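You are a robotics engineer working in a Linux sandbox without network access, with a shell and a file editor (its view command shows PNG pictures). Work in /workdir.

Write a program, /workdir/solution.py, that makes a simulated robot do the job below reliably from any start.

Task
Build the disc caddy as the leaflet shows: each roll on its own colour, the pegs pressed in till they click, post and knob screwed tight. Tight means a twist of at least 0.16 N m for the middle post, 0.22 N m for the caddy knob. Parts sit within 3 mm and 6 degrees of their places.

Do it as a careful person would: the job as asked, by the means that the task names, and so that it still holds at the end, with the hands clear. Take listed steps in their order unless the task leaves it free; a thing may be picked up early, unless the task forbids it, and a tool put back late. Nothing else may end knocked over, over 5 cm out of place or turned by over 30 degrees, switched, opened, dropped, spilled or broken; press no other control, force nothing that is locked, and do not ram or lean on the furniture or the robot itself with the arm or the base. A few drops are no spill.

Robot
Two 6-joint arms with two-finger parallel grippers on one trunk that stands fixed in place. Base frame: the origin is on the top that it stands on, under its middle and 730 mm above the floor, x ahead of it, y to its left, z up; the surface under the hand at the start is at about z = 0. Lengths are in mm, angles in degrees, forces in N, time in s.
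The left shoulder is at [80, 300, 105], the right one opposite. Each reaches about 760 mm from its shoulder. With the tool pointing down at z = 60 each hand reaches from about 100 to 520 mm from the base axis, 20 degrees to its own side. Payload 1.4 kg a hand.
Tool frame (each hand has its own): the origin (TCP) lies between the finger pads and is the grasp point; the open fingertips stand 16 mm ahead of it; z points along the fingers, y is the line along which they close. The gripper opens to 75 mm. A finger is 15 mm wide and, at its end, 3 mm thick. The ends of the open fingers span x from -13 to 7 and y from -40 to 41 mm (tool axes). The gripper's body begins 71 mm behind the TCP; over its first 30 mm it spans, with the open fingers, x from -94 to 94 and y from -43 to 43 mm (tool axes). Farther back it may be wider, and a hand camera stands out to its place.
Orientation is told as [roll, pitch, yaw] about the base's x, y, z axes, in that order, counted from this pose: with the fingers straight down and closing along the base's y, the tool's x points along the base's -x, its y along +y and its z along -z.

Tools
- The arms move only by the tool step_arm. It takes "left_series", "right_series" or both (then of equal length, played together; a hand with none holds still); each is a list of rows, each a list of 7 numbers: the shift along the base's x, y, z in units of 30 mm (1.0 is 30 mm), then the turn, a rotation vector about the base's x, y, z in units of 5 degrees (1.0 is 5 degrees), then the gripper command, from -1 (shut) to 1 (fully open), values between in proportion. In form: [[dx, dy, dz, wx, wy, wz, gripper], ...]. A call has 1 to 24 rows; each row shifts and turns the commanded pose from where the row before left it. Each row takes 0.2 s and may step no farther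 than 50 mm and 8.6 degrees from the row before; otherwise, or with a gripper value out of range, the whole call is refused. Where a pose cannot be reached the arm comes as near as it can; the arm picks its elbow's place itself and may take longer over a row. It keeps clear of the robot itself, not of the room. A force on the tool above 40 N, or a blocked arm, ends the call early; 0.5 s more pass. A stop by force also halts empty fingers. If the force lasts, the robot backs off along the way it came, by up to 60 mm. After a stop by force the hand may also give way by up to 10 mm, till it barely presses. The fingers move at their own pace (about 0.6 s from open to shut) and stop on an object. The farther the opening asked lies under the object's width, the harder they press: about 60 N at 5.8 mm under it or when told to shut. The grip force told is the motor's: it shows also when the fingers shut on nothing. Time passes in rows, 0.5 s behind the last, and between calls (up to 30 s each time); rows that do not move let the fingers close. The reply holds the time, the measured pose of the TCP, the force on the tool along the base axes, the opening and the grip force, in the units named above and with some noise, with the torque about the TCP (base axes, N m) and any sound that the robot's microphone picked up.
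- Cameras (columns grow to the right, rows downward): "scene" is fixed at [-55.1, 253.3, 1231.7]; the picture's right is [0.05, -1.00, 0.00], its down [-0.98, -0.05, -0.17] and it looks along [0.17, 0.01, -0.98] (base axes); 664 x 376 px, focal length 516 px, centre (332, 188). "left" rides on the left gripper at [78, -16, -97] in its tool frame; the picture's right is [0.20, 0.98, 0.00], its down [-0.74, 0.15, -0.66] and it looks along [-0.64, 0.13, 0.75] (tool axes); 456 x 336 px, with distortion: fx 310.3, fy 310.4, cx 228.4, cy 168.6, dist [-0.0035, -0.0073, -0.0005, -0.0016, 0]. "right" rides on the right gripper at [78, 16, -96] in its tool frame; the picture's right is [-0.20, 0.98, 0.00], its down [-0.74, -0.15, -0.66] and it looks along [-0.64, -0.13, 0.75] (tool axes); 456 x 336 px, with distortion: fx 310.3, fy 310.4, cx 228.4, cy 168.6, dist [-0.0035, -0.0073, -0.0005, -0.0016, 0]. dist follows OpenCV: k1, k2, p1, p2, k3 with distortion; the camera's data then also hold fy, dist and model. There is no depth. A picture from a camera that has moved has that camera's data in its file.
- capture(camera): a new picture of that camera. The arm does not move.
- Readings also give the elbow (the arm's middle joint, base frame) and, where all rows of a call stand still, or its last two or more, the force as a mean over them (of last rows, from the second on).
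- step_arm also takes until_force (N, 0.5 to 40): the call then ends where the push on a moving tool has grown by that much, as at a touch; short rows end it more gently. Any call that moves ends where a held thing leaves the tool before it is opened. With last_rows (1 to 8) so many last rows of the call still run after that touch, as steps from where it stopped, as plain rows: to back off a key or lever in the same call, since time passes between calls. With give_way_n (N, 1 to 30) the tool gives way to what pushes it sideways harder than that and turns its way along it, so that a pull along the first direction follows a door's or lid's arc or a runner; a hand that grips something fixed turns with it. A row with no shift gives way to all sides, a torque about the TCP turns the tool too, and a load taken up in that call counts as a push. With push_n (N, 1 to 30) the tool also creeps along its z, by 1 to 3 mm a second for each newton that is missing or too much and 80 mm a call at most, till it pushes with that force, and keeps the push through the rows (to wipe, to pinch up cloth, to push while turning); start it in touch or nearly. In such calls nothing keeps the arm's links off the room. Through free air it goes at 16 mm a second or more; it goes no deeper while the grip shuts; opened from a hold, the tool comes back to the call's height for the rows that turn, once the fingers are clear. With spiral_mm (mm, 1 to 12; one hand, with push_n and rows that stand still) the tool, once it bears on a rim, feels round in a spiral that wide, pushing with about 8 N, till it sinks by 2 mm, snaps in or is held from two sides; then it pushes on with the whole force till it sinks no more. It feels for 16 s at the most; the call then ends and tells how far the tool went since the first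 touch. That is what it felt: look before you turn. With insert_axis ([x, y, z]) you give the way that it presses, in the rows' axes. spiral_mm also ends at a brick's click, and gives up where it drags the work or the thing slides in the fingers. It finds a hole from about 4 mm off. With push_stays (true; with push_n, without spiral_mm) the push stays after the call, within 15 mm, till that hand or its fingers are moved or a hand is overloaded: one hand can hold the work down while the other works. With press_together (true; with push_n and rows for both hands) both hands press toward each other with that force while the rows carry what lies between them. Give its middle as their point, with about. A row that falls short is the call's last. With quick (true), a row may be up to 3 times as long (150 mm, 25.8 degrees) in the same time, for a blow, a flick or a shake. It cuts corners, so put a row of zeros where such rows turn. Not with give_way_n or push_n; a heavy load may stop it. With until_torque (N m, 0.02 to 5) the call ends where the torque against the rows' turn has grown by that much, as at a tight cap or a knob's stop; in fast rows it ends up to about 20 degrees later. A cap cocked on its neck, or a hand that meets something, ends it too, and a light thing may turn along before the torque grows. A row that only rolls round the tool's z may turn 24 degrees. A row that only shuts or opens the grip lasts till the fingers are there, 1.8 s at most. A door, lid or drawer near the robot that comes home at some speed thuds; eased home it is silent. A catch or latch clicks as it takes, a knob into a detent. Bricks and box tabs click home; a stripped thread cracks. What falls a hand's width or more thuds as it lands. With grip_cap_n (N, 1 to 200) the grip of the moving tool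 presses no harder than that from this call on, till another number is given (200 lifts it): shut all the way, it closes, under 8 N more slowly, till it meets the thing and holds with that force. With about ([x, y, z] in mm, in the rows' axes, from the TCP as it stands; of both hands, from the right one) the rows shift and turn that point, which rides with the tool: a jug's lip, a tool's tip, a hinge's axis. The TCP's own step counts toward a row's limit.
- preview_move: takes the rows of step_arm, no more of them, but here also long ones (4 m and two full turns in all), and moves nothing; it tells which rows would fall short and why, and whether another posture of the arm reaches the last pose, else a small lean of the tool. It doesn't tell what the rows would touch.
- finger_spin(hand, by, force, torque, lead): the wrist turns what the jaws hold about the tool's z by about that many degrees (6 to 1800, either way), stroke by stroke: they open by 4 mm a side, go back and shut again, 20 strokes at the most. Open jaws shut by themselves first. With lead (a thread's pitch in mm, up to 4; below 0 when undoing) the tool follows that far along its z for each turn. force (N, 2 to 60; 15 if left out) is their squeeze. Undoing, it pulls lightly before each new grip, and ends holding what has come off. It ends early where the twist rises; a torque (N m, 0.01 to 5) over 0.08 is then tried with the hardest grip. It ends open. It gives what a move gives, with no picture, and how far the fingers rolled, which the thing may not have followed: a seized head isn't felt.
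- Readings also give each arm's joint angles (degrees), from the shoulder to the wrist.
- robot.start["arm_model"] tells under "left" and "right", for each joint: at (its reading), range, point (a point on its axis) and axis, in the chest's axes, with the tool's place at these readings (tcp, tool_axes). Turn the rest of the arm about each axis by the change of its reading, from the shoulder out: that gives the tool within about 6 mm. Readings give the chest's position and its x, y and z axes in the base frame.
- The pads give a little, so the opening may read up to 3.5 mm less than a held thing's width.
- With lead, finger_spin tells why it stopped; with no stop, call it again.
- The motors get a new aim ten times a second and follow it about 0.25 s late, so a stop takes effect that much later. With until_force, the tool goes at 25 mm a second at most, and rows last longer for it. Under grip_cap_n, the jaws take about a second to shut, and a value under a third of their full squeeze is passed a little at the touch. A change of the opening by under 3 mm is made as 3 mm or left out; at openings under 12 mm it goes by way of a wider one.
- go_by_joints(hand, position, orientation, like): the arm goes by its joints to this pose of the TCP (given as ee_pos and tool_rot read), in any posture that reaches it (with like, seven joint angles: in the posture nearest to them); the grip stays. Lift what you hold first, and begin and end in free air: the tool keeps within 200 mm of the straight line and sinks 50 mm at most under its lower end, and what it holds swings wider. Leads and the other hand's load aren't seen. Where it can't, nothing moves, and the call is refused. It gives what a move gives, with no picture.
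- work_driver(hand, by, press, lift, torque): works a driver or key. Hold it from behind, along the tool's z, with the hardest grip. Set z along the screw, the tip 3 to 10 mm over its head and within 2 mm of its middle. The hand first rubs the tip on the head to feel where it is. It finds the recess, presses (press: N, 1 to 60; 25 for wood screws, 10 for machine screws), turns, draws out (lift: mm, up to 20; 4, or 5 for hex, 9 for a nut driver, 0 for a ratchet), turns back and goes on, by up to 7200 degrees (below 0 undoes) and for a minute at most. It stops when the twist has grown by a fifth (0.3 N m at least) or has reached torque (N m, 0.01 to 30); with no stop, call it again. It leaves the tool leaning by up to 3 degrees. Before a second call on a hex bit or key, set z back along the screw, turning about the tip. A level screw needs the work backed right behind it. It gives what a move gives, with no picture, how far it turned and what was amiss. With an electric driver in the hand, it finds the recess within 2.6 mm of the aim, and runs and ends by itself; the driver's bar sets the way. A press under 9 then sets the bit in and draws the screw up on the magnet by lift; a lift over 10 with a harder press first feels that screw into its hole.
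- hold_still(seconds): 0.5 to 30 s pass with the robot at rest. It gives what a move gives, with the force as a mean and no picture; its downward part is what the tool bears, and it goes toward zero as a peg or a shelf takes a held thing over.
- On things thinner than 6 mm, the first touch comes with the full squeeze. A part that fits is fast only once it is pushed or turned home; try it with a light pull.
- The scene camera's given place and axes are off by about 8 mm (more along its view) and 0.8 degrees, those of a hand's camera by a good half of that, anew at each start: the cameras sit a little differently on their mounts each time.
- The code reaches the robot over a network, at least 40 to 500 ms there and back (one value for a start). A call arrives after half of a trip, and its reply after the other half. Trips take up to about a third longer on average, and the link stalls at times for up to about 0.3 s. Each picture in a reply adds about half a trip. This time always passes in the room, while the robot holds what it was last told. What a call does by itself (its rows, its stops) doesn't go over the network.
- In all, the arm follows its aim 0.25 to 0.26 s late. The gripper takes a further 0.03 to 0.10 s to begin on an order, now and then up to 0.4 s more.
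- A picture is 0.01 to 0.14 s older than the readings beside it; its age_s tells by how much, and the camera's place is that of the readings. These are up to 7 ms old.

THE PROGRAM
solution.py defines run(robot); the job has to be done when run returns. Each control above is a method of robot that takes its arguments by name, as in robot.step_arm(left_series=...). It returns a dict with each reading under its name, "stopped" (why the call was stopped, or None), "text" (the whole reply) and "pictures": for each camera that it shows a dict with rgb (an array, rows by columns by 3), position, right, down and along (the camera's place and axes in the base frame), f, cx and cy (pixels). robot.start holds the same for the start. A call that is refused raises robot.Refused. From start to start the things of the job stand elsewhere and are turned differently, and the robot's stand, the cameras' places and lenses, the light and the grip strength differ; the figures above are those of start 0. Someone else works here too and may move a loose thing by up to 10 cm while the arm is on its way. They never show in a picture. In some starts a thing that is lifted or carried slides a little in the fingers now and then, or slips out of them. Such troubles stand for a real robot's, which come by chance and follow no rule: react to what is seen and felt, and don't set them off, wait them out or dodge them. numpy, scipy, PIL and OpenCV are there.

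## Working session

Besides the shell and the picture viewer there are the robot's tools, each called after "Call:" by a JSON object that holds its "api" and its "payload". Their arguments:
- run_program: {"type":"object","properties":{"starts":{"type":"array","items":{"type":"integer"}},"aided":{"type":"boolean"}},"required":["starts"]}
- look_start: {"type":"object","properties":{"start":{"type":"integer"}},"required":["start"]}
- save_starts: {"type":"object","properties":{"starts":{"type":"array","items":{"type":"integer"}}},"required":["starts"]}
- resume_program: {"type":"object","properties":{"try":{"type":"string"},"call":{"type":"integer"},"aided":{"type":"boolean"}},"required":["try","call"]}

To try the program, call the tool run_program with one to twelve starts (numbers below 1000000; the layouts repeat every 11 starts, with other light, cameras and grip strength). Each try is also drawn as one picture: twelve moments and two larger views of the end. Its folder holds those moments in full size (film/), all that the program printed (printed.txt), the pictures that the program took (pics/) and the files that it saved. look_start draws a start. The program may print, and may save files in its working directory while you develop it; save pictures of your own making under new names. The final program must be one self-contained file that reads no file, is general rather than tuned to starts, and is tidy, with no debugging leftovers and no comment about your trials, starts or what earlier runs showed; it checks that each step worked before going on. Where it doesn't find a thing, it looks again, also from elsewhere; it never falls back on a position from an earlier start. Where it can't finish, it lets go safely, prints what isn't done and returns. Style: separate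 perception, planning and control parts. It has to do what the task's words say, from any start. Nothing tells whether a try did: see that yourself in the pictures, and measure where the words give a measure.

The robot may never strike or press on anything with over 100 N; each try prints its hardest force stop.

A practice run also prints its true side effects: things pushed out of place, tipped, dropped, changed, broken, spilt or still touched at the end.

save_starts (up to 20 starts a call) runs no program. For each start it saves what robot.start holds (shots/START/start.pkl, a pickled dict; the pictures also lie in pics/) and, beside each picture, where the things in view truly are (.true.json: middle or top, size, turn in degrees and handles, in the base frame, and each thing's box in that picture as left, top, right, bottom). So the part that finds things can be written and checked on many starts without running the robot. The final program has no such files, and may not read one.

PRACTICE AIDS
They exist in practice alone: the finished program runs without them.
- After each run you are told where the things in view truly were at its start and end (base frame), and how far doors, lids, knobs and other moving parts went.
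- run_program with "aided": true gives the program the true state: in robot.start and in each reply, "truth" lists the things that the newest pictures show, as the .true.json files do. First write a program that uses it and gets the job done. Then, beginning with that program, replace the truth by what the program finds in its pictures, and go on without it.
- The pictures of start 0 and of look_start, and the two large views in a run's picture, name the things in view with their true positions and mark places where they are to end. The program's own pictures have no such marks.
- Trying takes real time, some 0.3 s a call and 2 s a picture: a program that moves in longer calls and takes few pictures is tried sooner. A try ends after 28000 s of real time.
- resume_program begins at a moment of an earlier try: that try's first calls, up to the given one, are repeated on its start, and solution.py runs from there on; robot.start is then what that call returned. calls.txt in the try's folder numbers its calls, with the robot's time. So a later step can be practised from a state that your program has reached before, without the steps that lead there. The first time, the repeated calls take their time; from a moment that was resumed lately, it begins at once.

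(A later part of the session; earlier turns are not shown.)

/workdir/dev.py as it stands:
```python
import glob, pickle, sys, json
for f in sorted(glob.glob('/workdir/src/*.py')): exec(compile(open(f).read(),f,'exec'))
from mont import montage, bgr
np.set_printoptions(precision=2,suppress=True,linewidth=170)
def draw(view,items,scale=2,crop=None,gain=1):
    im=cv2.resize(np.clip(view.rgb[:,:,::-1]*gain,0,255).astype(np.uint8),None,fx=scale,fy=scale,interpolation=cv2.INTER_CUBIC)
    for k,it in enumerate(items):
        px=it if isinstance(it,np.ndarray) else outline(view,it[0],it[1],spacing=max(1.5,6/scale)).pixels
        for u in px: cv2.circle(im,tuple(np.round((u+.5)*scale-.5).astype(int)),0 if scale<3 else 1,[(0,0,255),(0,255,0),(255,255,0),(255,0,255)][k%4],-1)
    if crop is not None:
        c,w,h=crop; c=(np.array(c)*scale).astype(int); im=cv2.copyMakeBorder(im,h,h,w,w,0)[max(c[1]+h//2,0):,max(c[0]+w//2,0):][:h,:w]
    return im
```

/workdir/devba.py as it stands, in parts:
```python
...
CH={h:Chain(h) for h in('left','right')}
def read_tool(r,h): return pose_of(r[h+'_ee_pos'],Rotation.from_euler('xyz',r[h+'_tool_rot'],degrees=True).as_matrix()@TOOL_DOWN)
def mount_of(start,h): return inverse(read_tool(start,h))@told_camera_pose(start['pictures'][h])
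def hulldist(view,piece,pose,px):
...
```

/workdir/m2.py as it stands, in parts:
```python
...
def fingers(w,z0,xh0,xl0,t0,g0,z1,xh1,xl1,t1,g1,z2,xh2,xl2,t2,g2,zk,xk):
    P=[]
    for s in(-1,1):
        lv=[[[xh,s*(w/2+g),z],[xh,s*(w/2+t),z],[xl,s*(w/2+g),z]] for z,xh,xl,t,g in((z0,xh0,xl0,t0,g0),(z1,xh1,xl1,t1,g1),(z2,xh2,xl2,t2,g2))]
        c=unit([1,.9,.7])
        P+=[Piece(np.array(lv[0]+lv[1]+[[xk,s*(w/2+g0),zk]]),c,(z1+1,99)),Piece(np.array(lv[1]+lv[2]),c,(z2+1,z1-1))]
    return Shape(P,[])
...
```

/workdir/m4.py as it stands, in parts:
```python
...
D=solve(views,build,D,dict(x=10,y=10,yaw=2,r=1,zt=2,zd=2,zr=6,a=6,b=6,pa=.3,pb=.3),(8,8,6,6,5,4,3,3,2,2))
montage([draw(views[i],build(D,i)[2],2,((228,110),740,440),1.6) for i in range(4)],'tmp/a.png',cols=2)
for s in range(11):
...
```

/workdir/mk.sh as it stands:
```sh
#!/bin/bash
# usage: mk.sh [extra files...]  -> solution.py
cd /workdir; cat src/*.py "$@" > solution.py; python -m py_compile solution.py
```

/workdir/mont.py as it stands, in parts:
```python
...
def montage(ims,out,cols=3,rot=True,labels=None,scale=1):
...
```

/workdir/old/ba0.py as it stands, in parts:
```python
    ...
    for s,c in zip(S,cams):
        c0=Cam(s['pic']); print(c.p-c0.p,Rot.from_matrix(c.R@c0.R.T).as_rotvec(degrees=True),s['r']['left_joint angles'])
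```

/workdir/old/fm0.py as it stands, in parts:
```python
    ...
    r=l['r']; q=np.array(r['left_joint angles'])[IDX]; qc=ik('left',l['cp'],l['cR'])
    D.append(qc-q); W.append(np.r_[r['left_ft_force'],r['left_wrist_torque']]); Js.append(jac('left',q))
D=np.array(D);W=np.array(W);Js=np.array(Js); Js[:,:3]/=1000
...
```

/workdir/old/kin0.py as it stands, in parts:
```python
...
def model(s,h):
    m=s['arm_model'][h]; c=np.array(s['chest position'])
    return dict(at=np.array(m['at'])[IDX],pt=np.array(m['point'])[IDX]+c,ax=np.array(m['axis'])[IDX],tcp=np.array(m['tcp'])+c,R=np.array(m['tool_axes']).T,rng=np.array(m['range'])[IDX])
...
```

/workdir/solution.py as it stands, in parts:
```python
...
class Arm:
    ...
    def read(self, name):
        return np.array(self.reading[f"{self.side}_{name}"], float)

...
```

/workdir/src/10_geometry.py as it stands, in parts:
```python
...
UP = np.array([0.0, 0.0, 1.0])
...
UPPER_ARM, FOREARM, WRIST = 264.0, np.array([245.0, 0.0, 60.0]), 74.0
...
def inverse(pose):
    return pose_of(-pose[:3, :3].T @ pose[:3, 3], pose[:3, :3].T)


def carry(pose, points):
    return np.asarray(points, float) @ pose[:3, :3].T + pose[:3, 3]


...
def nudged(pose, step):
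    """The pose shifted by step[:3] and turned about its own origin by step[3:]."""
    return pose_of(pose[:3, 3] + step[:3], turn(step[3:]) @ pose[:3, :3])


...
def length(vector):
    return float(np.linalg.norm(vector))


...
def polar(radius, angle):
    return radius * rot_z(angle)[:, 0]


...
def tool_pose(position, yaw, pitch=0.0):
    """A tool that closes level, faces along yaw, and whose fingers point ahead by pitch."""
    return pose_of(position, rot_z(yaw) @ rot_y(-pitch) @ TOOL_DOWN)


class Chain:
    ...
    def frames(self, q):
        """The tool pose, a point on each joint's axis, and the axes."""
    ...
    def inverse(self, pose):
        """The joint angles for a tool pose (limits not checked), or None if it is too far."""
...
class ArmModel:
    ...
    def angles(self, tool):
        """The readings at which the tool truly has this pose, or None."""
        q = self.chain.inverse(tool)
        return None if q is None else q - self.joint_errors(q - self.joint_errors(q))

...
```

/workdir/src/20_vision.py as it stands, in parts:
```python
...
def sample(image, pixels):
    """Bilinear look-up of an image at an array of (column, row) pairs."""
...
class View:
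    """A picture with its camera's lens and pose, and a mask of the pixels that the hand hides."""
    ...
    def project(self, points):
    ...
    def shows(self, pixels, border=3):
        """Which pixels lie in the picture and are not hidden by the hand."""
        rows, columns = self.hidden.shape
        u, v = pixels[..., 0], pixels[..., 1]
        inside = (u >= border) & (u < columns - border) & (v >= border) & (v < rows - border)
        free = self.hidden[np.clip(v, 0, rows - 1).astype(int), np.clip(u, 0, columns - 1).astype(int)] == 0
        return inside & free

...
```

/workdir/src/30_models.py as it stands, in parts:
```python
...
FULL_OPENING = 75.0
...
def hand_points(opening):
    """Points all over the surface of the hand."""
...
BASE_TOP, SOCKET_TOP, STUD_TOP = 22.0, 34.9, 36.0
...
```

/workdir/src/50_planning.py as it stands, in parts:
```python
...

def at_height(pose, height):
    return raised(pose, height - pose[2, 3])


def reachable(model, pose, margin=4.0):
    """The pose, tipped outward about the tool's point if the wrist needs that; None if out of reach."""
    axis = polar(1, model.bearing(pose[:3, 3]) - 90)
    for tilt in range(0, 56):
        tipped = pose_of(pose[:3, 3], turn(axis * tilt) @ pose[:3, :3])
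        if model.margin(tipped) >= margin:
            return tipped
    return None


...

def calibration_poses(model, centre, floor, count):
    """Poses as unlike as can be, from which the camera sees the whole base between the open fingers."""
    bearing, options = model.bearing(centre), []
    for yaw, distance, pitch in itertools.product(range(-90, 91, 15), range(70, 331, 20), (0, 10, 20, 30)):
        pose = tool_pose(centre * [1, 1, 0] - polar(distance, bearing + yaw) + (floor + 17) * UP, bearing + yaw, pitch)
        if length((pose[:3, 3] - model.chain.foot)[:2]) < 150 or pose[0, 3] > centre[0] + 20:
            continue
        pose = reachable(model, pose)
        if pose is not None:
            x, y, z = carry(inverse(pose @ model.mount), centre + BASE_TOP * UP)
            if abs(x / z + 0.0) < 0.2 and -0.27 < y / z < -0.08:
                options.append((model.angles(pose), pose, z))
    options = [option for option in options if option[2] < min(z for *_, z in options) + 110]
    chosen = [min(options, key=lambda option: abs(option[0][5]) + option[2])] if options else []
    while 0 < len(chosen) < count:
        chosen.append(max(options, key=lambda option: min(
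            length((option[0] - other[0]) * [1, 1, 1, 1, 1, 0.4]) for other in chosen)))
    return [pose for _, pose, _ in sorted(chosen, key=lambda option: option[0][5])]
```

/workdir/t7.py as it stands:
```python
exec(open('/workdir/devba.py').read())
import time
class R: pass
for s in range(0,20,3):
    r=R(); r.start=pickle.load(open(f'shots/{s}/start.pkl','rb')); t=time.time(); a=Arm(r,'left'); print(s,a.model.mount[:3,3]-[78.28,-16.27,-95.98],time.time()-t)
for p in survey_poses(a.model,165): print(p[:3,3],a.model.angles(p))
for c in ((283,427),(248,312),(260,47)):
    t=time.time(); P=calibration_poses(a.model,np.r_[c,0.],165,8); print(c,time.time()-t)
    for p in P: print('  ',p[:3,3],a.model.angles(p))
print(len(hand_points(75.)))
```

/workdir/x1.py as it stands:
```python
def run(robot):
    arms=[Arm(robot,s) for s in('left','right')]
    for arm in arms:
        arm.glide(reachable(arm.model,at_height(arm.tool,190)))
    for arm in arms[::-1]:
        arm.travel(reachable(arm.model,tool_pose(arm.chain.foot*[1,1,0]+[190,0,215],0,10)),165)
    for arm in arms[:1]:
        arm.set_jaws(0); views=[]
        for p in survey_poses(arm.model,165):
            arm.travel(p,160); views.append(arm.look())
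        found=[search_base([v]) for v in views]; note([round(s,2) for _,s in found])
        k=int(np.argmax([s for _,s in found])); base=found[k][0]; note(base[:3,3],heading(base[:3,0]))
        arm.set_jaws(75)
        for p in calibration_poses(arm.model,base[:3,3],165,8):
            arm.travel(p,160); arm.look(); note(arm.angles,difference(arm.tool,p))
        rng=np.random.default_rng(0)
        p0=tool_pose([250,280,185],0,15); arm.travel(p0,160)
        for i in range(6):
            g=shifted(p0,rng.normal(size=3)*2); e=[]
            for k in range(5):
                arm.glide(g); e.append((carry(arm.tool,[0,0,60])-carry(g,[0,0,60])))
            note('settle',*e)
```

```bash
cd /workdir && python - <<'E'
s=open('/workdir/src/50_planning.py').read()
s=s.replace('''def at_height(pose, height):''','''# The robot's camera mast and the arms' feet, as cylinders (x, y, radius, top)
ROBOT_CYLINDERS = [(0, 0, 45, 900), (60, 300, 55, 145), (60, -300, 55, 145)]
UPPER_ARM_RADIUS = 38.0


def clearance(model, pose, points, cylinders=()):
    """How far points of the hand stay from upright cylinders and from the robot itself."""
    points, q = carry(pose, points), model.angles(pose)
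    if q is None:
        return -99.0
    shoulder, elbow = model.chain.frames(q)[1][1:3]
    along = np.clip((points - shoulder) @ (elbow - shoulder) / UPPER_ARM ** 2, 0, 1)[:, None]
    least = np.linalg.norm(points - shoulder - along * (elbow - shoulder), axis=1).min() - UPPER_ARM_RADIUS
    for x, y, radius, top in [*ROBOT_CYLINDERS, *cylinders]:
        if math.hypot(x - pose[0, 3], y - pose[1, 3]) < radius + 220:
            side, over = np.hypot(points[:, 0] - x, points[:, 1] - y) - radius, points[:, 2] - top
            least = min(least, np.where((side > 0) & (over > 0), np.hypot(side, over), np.maximum(side, over)).min())
    return float(least)


def at_height(pose, height):''')
s=s.replace('''    for tilt in range(0, 56):
        tipped''','''    for tilt in np.arange(0, 56, 1.5):
        tipped''')
a=s.index('def calibration_poses'); 
s=s[:a]+'''def calibration_poses(model, centre, floor, count):
    """Poses as unlike as can be, from which the camera sees the whole base between the open fingers."""
    bearing, options = model.bearing(centre), []
    for yaw, distance, pitch in itertools.product(range(-90, 91, 15), range(50, 351, 25), (0, 15, 30)):
        spot = centre * [1, 1, 0] - polar(distance, bearing + yaw)
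        pose = reachable(model, tool_pose(spot + (floor + 17) * UP, bearing + yaw, pitch))
        if pose is None or spot[0] > centre[0] + 20:
            continue
        x, y, depth = carry(inverse(pose @ model.mount), centre + BASE_TOP * UP)
        if abs(x / depth) < 0.25 and -0.3 < y / depth < -0.05 \\
                and clearance(model, pose, hand_points(FULL_OPENING)[::5]) > 30:
            options.append((model.angles(pose), pose, depth))
    options = [option for option in options if option[2] < min(depth for *_, depth in options) + 110]
    chosen = [min(options, key=lambda option: abs(option[0][5]) + option[2])] if options else []
    while 0 < len(chosen) < count:
        chosen.append(max(options, key=lambda option: min(
            length((option[0] - other[0]) * [1, 1, 1, 1, 1, 0.4]) for other in chosen)))
    return [pose for _, pose, _ in sorted(chosen, key=lambda option: option[0][5])]


'''
open('/workdir/src/50_planning.py','w').write(s)
E
python t7.py | tail -29; ./mk.sh x1.py devlog.py
```

```text
[205.55 422.13 182.  ] [-55.91 -25.99 112.53  83.35  87.14  84.34]
(283, 427) 1.8558149337768555
   [233.51 513.9  182.  ] [ -51.06   -7.43   98.12   82.9    76.03 -112.08]
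   [ 83.   428.18 182.  ] [-80.23 -48.34 121.09  83.72  75.06 -80.21]
   [137.88 389.03 182.  ] [-49.   -42.31 117.54  83.3   81.58 -33.41]
   [217.83 389.88 182.  ] [-29.66 -15.25 103.77  83.98  90.     0.  ]
   [176.31 321.56 182.  ] [-10.33 -42.31 117.54  83.3   98.42  33.41]
   [181.98 254.39 182.  ] [ 20.91 -48.34 121.09  83.72 104.94  80.21]
   [282.26 302.   182.  ] [ -0.37 -17.49 105.57  82.73 105.02  89.26]
   [236.71 258.23 182.  ] [ 35.78 -36.1  120.12  83.71 127.62 113.21]
(248, 312) 2.413651704788208
   [164.88 436.86 182.  ] [ -52.78  -37.62  118.1    83.54   75.76 -109.74]
   [241.63 411.8  182.  ] [ -18.49  -22.93  111.04   83.11   92.04 -104.99]
   [206.44 374.43 182.  ] [ -8.4  -31.02 114.89  83.3   94.26 -65.23]
   [158.39 356.38 182.  ] [ -0.04 -47.02 120.8   83.73 102.35 -28.85]
   [164.76 256.58 182.  ] [ -7.27 -47.02 120.8   83.73  77.65  28.85]
   [252.78 237.15 182.  ] [  3.76 -24.04 111.51  83.8   87.79  97.59]
   [148.91 199.39 182.  ] [ 49.03 -52.03 123.44  83.63 105.09  97.9 ]
   [228.32 213.95 182.  ] [ 27.27 -30.15 113.97  83.88 104.47 106.45]
(260, 47) 1.3255674839019775
   [227.42 269.63 182.  ] [-10.34 -35.06 118.01  83.81  54.78 -91.67]
   [234.66 220.16 182.  ] [ 24.44 -19.2  106.24  83.21  77.43 -56.32]
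   [151.47 184.29 182.  ] [ 51.67 -42.89 119.86  73.03  90.    -0.  ]
   [213.49 105.84 182.  ] [51.67  0.08 90.71 83.2  90.    0.  ]
   [120.6 102.4 182. ] [ 73.06 -15.14 103.45  82.19 101.67  50.41]
   [214.09  27.2  182.  ] [52.25  6.47 84.89 82.7  89.14 75.62]
   [ 74.14 120.86 182.  ] [100.86 -27.25 112.76  83.87 120.59  77.36]
   [161.94 -30.52 182.  ] [ 72.94   7.91  82.7   82.93 103.97 111.95]
2688
```

Call:
{"api": "run_program", "payload": {"starts": [6,9]}}

```text
start 6: the program ran to its end; ended at 132 s after 116 calls; force stops 0; side effects: none; picture: runs/007_start6/film.png
truly, at the start (base frame, mm): caddy base middle [248.0, 312.0, 18.0], turned -97.0 degrees; disc roll middle [270.0, 44.0, 24.0], turned 84.0 degrees; disc roll middle [156.0, 136.0, 24.0], turned 78.0 degrees; disc roll middle [254.0, 148.0, 24.0], turned 94.0 degrees; disc roll middle [190.0, 52.0, 24.0], turned 84.0 degrees; disc roll middle [374.0, 140.0, 24.0], turned 101.0 degrees; caddy lid middle [385.0, 576.0, 13.0], turned 86.0 degrees; brass collar middle [352.0, 52.0, 8.0], turned 107.0 degrees; guide peg middle [95.0, 658.0, 48.0], turned 104.0 degrees; guide peg middle [105.0, 619.0, 48.0], turned 104.0 degrees; guide peg middle [114.0, 581.0, 48.0], turned 104.0 degrees; guide peg middle [124.0, 542.0, 48.0], turned 104.0 degrees; guide peg middle [134.0, 503.0, 48.0], turned 104.0 degrees; guide peg middle [141.0, 670.0, 48.0], turned 104.0 degrees; guide peg middle [151.0, 631.0, 48.0], turned 104.0 degrees; guide peg middle [161.0, 592.0, 48.0], turned 104.0 degrees
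truly, at the end (base frame, mm): caddy base middle [248.0, 312.0, 18.0], turned -97.0 degrees; disc roll middle [270.0, 44.0, 24.0], turned 84.0 degrees; disc roll middle [156.0, 136.0, 24.0], turned 78.0 degrees; disc roll middle [254.0, 148.0, 24.0], turned 94.0 degrees; disc roll middle [190.0, 52.0, 24.0], turned 84.0 degrees; disc roll middle [374.0, 140.0, 24.0], turned 101.0 degrees; caddy lid middle [385.0, 576.0, 13.0], turned 86.0 degrees; brass collar middle [352.0, 52.0, 8.0], turned 107.0 degrees; guide peg middle [95.0, 658.0, 48.0], turned 104.0 degrees; guide peg middle [105.0, 619.0, 48.0], turned 104.0 degrees; guide peg middle [114.0, 581.0, 48.0], turned 104.0 degrees; guide peg middle [124.0, 542.0, 48.0], turned 104.0 degrees; guide peg middle [134.0, 503.0, 48.0], turned 104.0 degrees; guide peg middle [141.0, 670.0, 48.0], turned 104.0 degrees; guide peg middle [151.0, 631.0, 48.0], turned 104.0 degrees; guide peg middle [161.0, 592.0, 48.0], turned 104.0 degrees

start 9: the program ran to its end; ended at 18 s after 11 calls; force stops 0; side effects: none; picture: runs/007_start9/film.png
truly, at the start (base frame, mm): caddy base middle [260.0, 47.0, 18.0], turned -88.0 degrees; disc roll middle [294.0, -179.0, 24.0], turned 75.0 degrees; disc roll middle [154.0, -114.0, 24.0], turned 102.0 degrees; disc roll middle [291.0, -107.0, 24.0], turned 88.0 degrees; disc roll middle [168.0, -195.0, 24.0], turned 83.0 degrees; disc roll middle [396.0, -104.0, 24.0], turned 94.0 degrees; caddy lid middle [482.0, 301.0, 13.0], turned 99.0 degrees; brass collar middle [375.0, -166.0, 8.0], turned 85.0 degrees; guide peg middle [200.0, 376.0, 48.0], turned 74.0 degrees; guide peg middle [189.0, 338.0, 48.0], turned 74.0 degrees; guide peg middle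 [177.0, 299.0, 48.0], turned 74.0 degrees; guide peg middle [166.0, 261.0, 48.0], turned 74.0 degrees; guide peg middle [155.0, 222.0, 48.0], turned 74.0 degrees; guide peg middle [246.0, 362.0, 48.0], turned 74.0 degrees; guide peg middle [235.0, 324.0, 48.0], turned 74.0 degrees; guide peg middle [223.0, 286.0, 48.0], turned 74.0 degrees
truly, at the end (base frame, mm): caddy base middle [260.0, 47.0, 18.0], turned -88.0 degrees; disc roll middle [294.0, -179.0, 24.0], turned 75.0 degrees; disc roll middle [154.0, -114.0, 24.0], turned 102.0 degrees; disc roll middle [291.0, -107.0, 24.0], turned 88.0 degrees; disc roll middle [168.0, -195.0, 24.0], turned 83.0 degrees; disc roll middle [396.0, -104.0, 24.0], turned 94.0 degrees; caddy lid middle [482.0, 301.0, 13.0], turned 99.0 degrees; brass collar middle [375.0, -166.0, 8.0], turned 85.0 degrees; guide peg middle [200.0, 376.0, 48.0], turned 74.0 degrees; guide peg middle [189.0, 338.0, 48.0], turned 74.0 degrees; guide peg middle [177.0, 299.0, 48.0], turned 74.0 degrees; guide peg middle [166.0, 261.0, 48.0], turned 74.0 degrees; guide peg middle [155.0, 222.0, 48.0], turned 74.0 degrees; guide peg middle [246.0, 362.0, 48.0], turned 74.0 degrees; guide peg middle [235.0, 324.0, 48.0], turned 74.0 degrees; guide peg middle [223.0, 286.0, 48.0], turned 74.0 degrees
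Traceback (most recent call last):
  File "solution.py", line 1052, in run
    try: _run(_Proxy(robot))
         ~~~~^^^^^^^^^^^^^^^
  File "solution.py", line 998, in run
    arm.travel(p,160); views.append(arm.look())
    ~~~~~~~~~~^^^^^^^
  File "solution.py", line 982, in travel
    raise Trouble(f"stopped on the way: {stopped}")
<run_path>.Trouble: stopped on the way: stopped in row 10 (left hand): the arm was blocked; the commanded pose is now the measured one
```

```bash
cd /workdir && wc -l solution.py; cat runs/007_start6/notes.txt; tail -3 runs/007_start9/notes.txt; tail -5 runs/007_start9/calls.txt | cut -c1-300; ls runs/007_start6 runs/007_start6/pics | head -30
```

```text
1056 solution.py
[49 p10 t57] [0.06, 0.04, 0.22, 0.46, 0.28, 0.19, 0.64, 0.65, 0.69, 0.24]
[49 p10 t57] [245. 310.   0.] 29.999999999999996
[55 p11 t72] [ -34.54  -32.07  115.22   83.45   75.59 -107.42] [-0.64 -0.35 -0.3   0.02  0.21 -0.4 ]
[59 p12 t75] [ -18.24  -23.48  111.14   83.65   91.88 -105.47] [-0.   -0.25  0.8  -0.16  0.03 -0.19]
[63 p13 t79] [ -1.6  -28.08 113.5   83.11  93.19 -73.7 ] [-0.67 -1.33 -0.1  -0.35 -0.01  0.09]
[67 p14 t85] [ -3.88 -39.08 117.32  83.44  83.96  30.57] [-0.07 -0.65 -0.3  -0.23  0.31  0.32]
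[71 p15 t89] [ -4.31 -27.77 112.89  84.05  86.67  59.25] [-0.67 -0.81 -0.6  -0.05  0.71  0.13]
[75 p16 t93] [  4.16 -25.81 112.86  82.94  87.33  97.42] [ 0.35 -0.41 -0.3   0.01  0.15 -0.07]
[79 p17 t97] [ 38.57 -40.01 119.12  83.01 104.55 101.97] [-0.43 -0.53 -0.7  -0.12  0.15 -0.15]
[83 p18 t101] [ 18.69 -28.66 113.54  82.91 103.92 112.95] [ 1.25  1.19  0.3  -0.01 -0.    0.47]
[91 p18 t111] settle [0.25 0.37 1.47] [ 0.75 -1.45  0.87] [ 0.15  0.36 -0.08] [ 0.05 -0.67 -0.18] [-0.35  1.63 -0.31]
[96 p18 t115] settle [-0.11 -0.32  0.13] [-0.81 -0.32  0.18] [0.49 0.58 0.6 ] [ 0.49 -1.01  0.38] [-0.51  0.68 -0.32]
[101 p18 t119] settle [-1.01 -0.05 -1.6 ] [-0.01 -0.13 -0.17] [-0.01  0.47  0.35] [0.69 0.28 0.86] [-0.31 -0.89 -0.92]
[106 p18 t123] settle [-0.47 -0.19  0.07] [-0.27 -0.11 -0.06] [-0.78  0.31 -1.04] [-0.67  0.33 -0.69] [-0.57 -0.12  0.57]
[111 p18 t127] settle [0.05 0.07 1.1 ] [-0.05  0.48  0.22] [-0.35  0.75 -0.24] [ 0.05 -0.21 -0.86] [-0.05 -0.27  1.05]
[116 p18 t132] settle [-0.74 -0.36 -0.62] [-0.04  1.08  0.13] [0.37 1.15 0.16] [ 0.16 -0.95 -0.07] [0.17 0.06 0.03]
[116 p18 t132] real 80.38086032867432 cpu 5.143409415
<run_path>.Trouble: stopped on the way: stopped in row 10 (left hand): the arm was blocked; the commanded pose is now the measured one

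[11 p0 t18] real 9.767509698867798 cpu 0.694993924
7 11.3 s step_arm
8 12.4 s step_arm
9 14.2 s step_arm
10 15.2 s step_arm
11 18.0 s step_arm
runs/007_start6:
calls.txt
film
film.png
log.pkl
notes.txt
pics
printed.txt
solution.py

runs/007_start6/pics:
000_left.json
000_left.png
000_right.json
000_right.png
000_scene.json
000_scene.png
016_left.json
016_left.png
020_left.json
020_left.png
025_left.json
025_left.png
030_left.json
030_left.png
035_left.json
035_left.png
039_left.json
039_left.png
044_left.json
```

View /workdir/runs/007_start9/film.png

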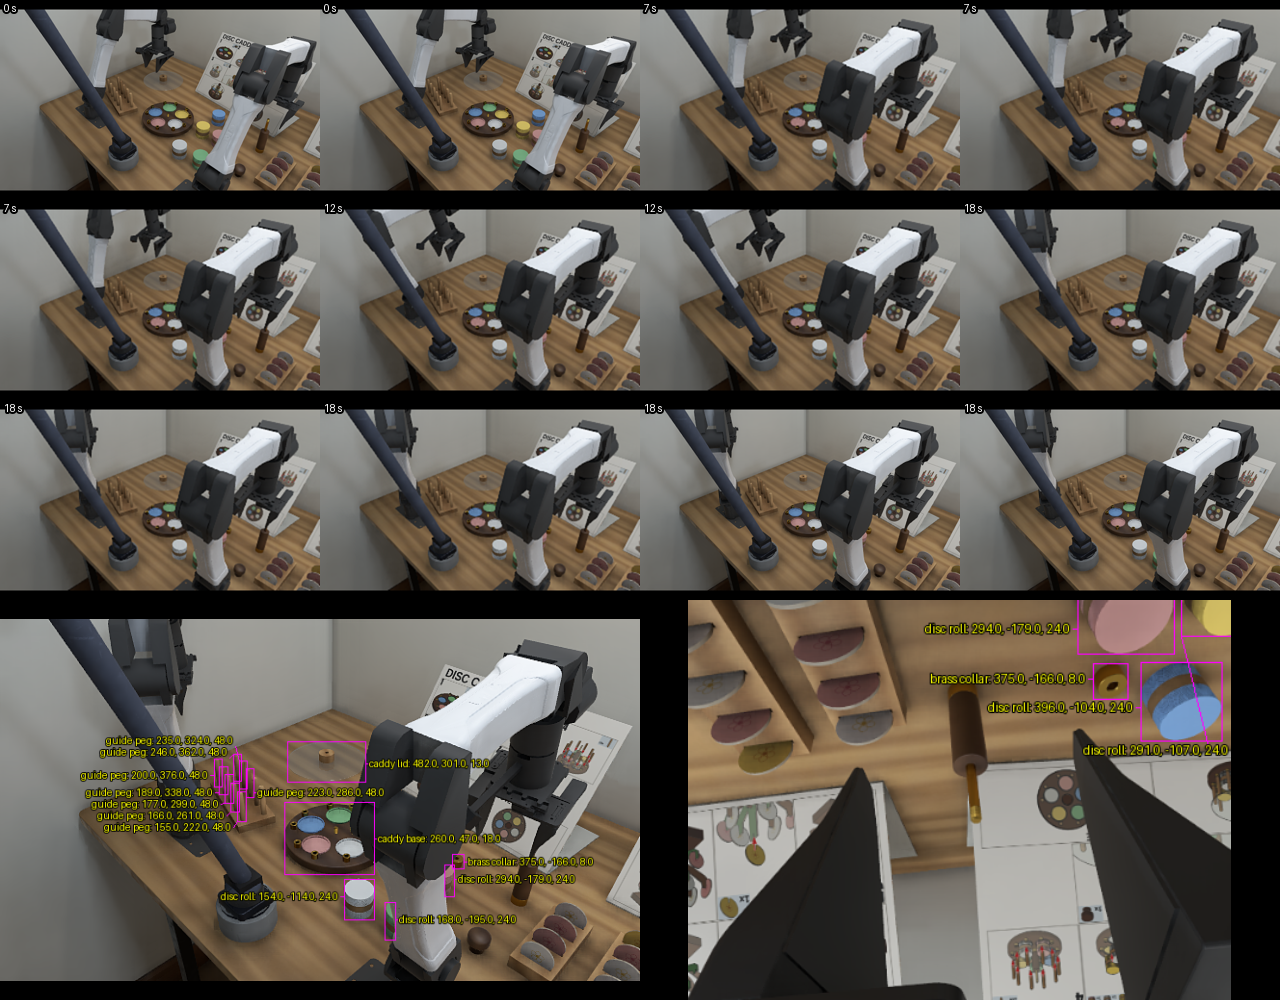

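```bash
cd /workdir && cat > t8.py <<'E'
exec(open('/workdir/devba.py').read())
st,L=pickle.load(open('runs/007_start9/log.pkl','rb')); r=L[-1]['r']; p=read_tool(r,'left'); print(r['left_joint angles'],r['left_ft_force'],p[:3,3],carry(p,hand_points(0.))[:,1].max())
ims=[]
for s in (0,1,2,3,4,5,6,7,8,9,10):
    best=None
    for k in (s,s+11):
        if k>19: continue
        st=pickle.load(open(f'shots/{k}/start.pkl','rb')); v=View(st['pictures']['scene'])
        X,Y=np.meshgrid(np.arange(800,-200,-3.),np.arange(1000,-500,-3.),indexing='ij'); px=v.project(np.stack([X,Y,0*X],-1)); ok=v.shows(px)
        im=np.clip(sample(v.rgb,px)*ok[...,None]*1.2,0,255).astype(np.uint8)[:,:,::-1].copy()
        sc=ok[80:250,:250].mean()
        if best is None or sc>best[0]: best=(sc,im,k)
    im=best[1]
    for y in range(-400,1000,200): cv2.line(im,(int((1000-y)/3),0),(int((1000-y)/3),8),(0,255,255),1); cv2.putText(im,str(y),(int((1000-y)/3)-12,330),0,.35,(0,255,255),1)
    for x in range(0,800,200): cv2.putText(im,f'-{x}',(0,int((800-x)/3)+3),0,.35,(0,255,255),1)
    cv2.putText(im,str(best[2]),(470,20),0,.6,(0,0,255),2); ims.append(im)
montage(ims,'tmp/a.png',cols=3,rot=False)
E
python t8.py
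```

```text
[-53.3, -16.8, 0.0, 100.7, 82.9, 90.7, -0.5] [0.8, -0.6, 1.6] [173.5 456.1 199. ] 557.5225784349516
```

View /workdir/tmp/a.png

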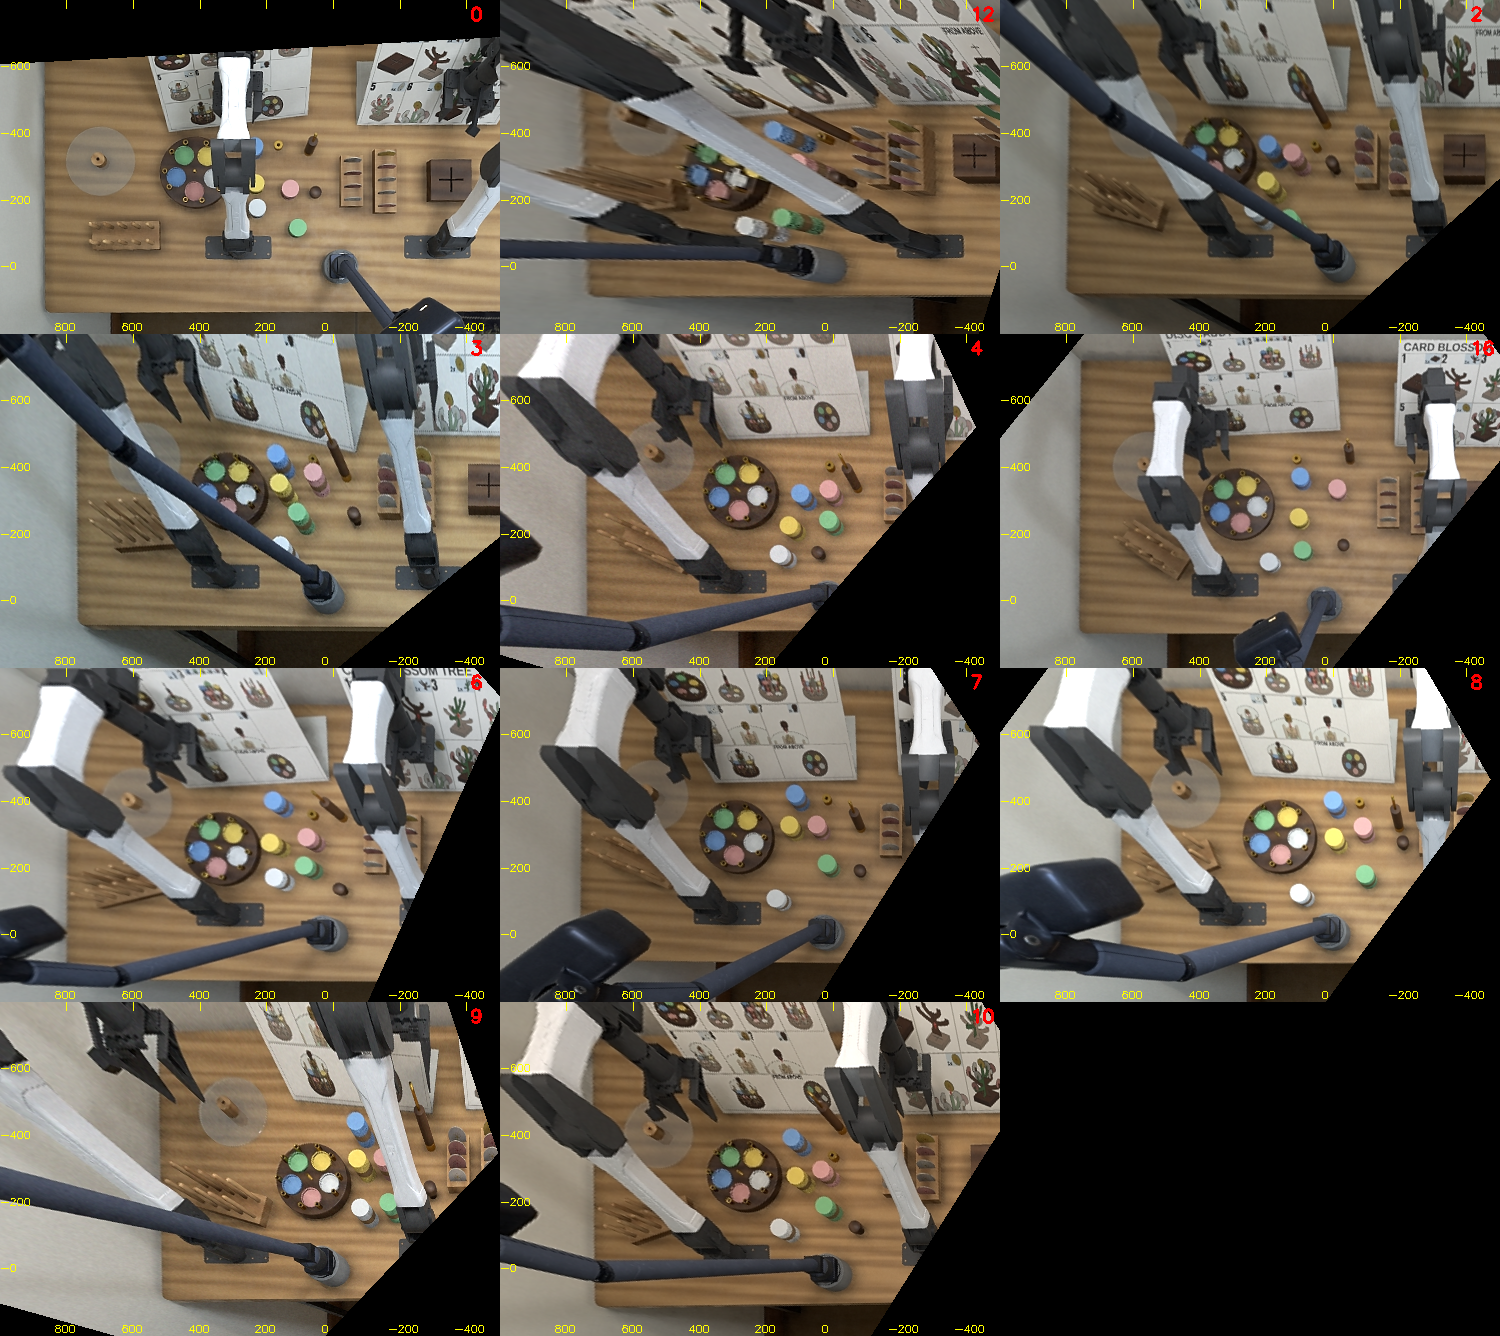

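```bash
cd /workdir && cat > t9.py <<'E'
exec(open('/workdir/devba.py').read())
st,L=pickle.load(open('runs/007_start6/log.pkl','rb')); ch=CH['left']
aim=read_tool(st,'left'); A=[];Q=[]
for l in L:
    if l['kind']=='step_arm' and 'left_series' in l['args']:
        for r in l['args']['left_series']: aim=nudged(aim,np.array(r[:6])*[30,30,30,5,5,5])
        A.append(ch.inverse(aim)); Q.append(np.array(l['r']['left_joint angles'])[[0,1,3,4,5,6]]*.5+.5*ch.inverse(read_tool(l['r'],'left')))
A=np.array(A);Q=np.array(Q)
import matplotlib; matplotlib.use('Agg'); import matplotlib.pyplot as plt
f,ax=plt.subplots(2,3,figsize=(14,7))
for j in range(6): a=ax.flat[j]; a.plot(A[-31:,j]-A[-31:,j].mean(),'r.-'); a.plot(Q[-31:,j]-A[-31:,j].mean(),'b.-'); a.grid()
plt.tight_layout(); plt.savefig('tmp/a.png',dpi=80)
E
python t9.py
```

```text
Traceback (most recent call last):
  File "/workdir/t9.py", line 9, in <module>
    import matplotlib; matplotlib.use('Agg'); import matplotlib.pyplot as plt
    ^^^^^^^^^^^^^^^^^
ModuleNotFoundError: No module named 'matplotlib'
```

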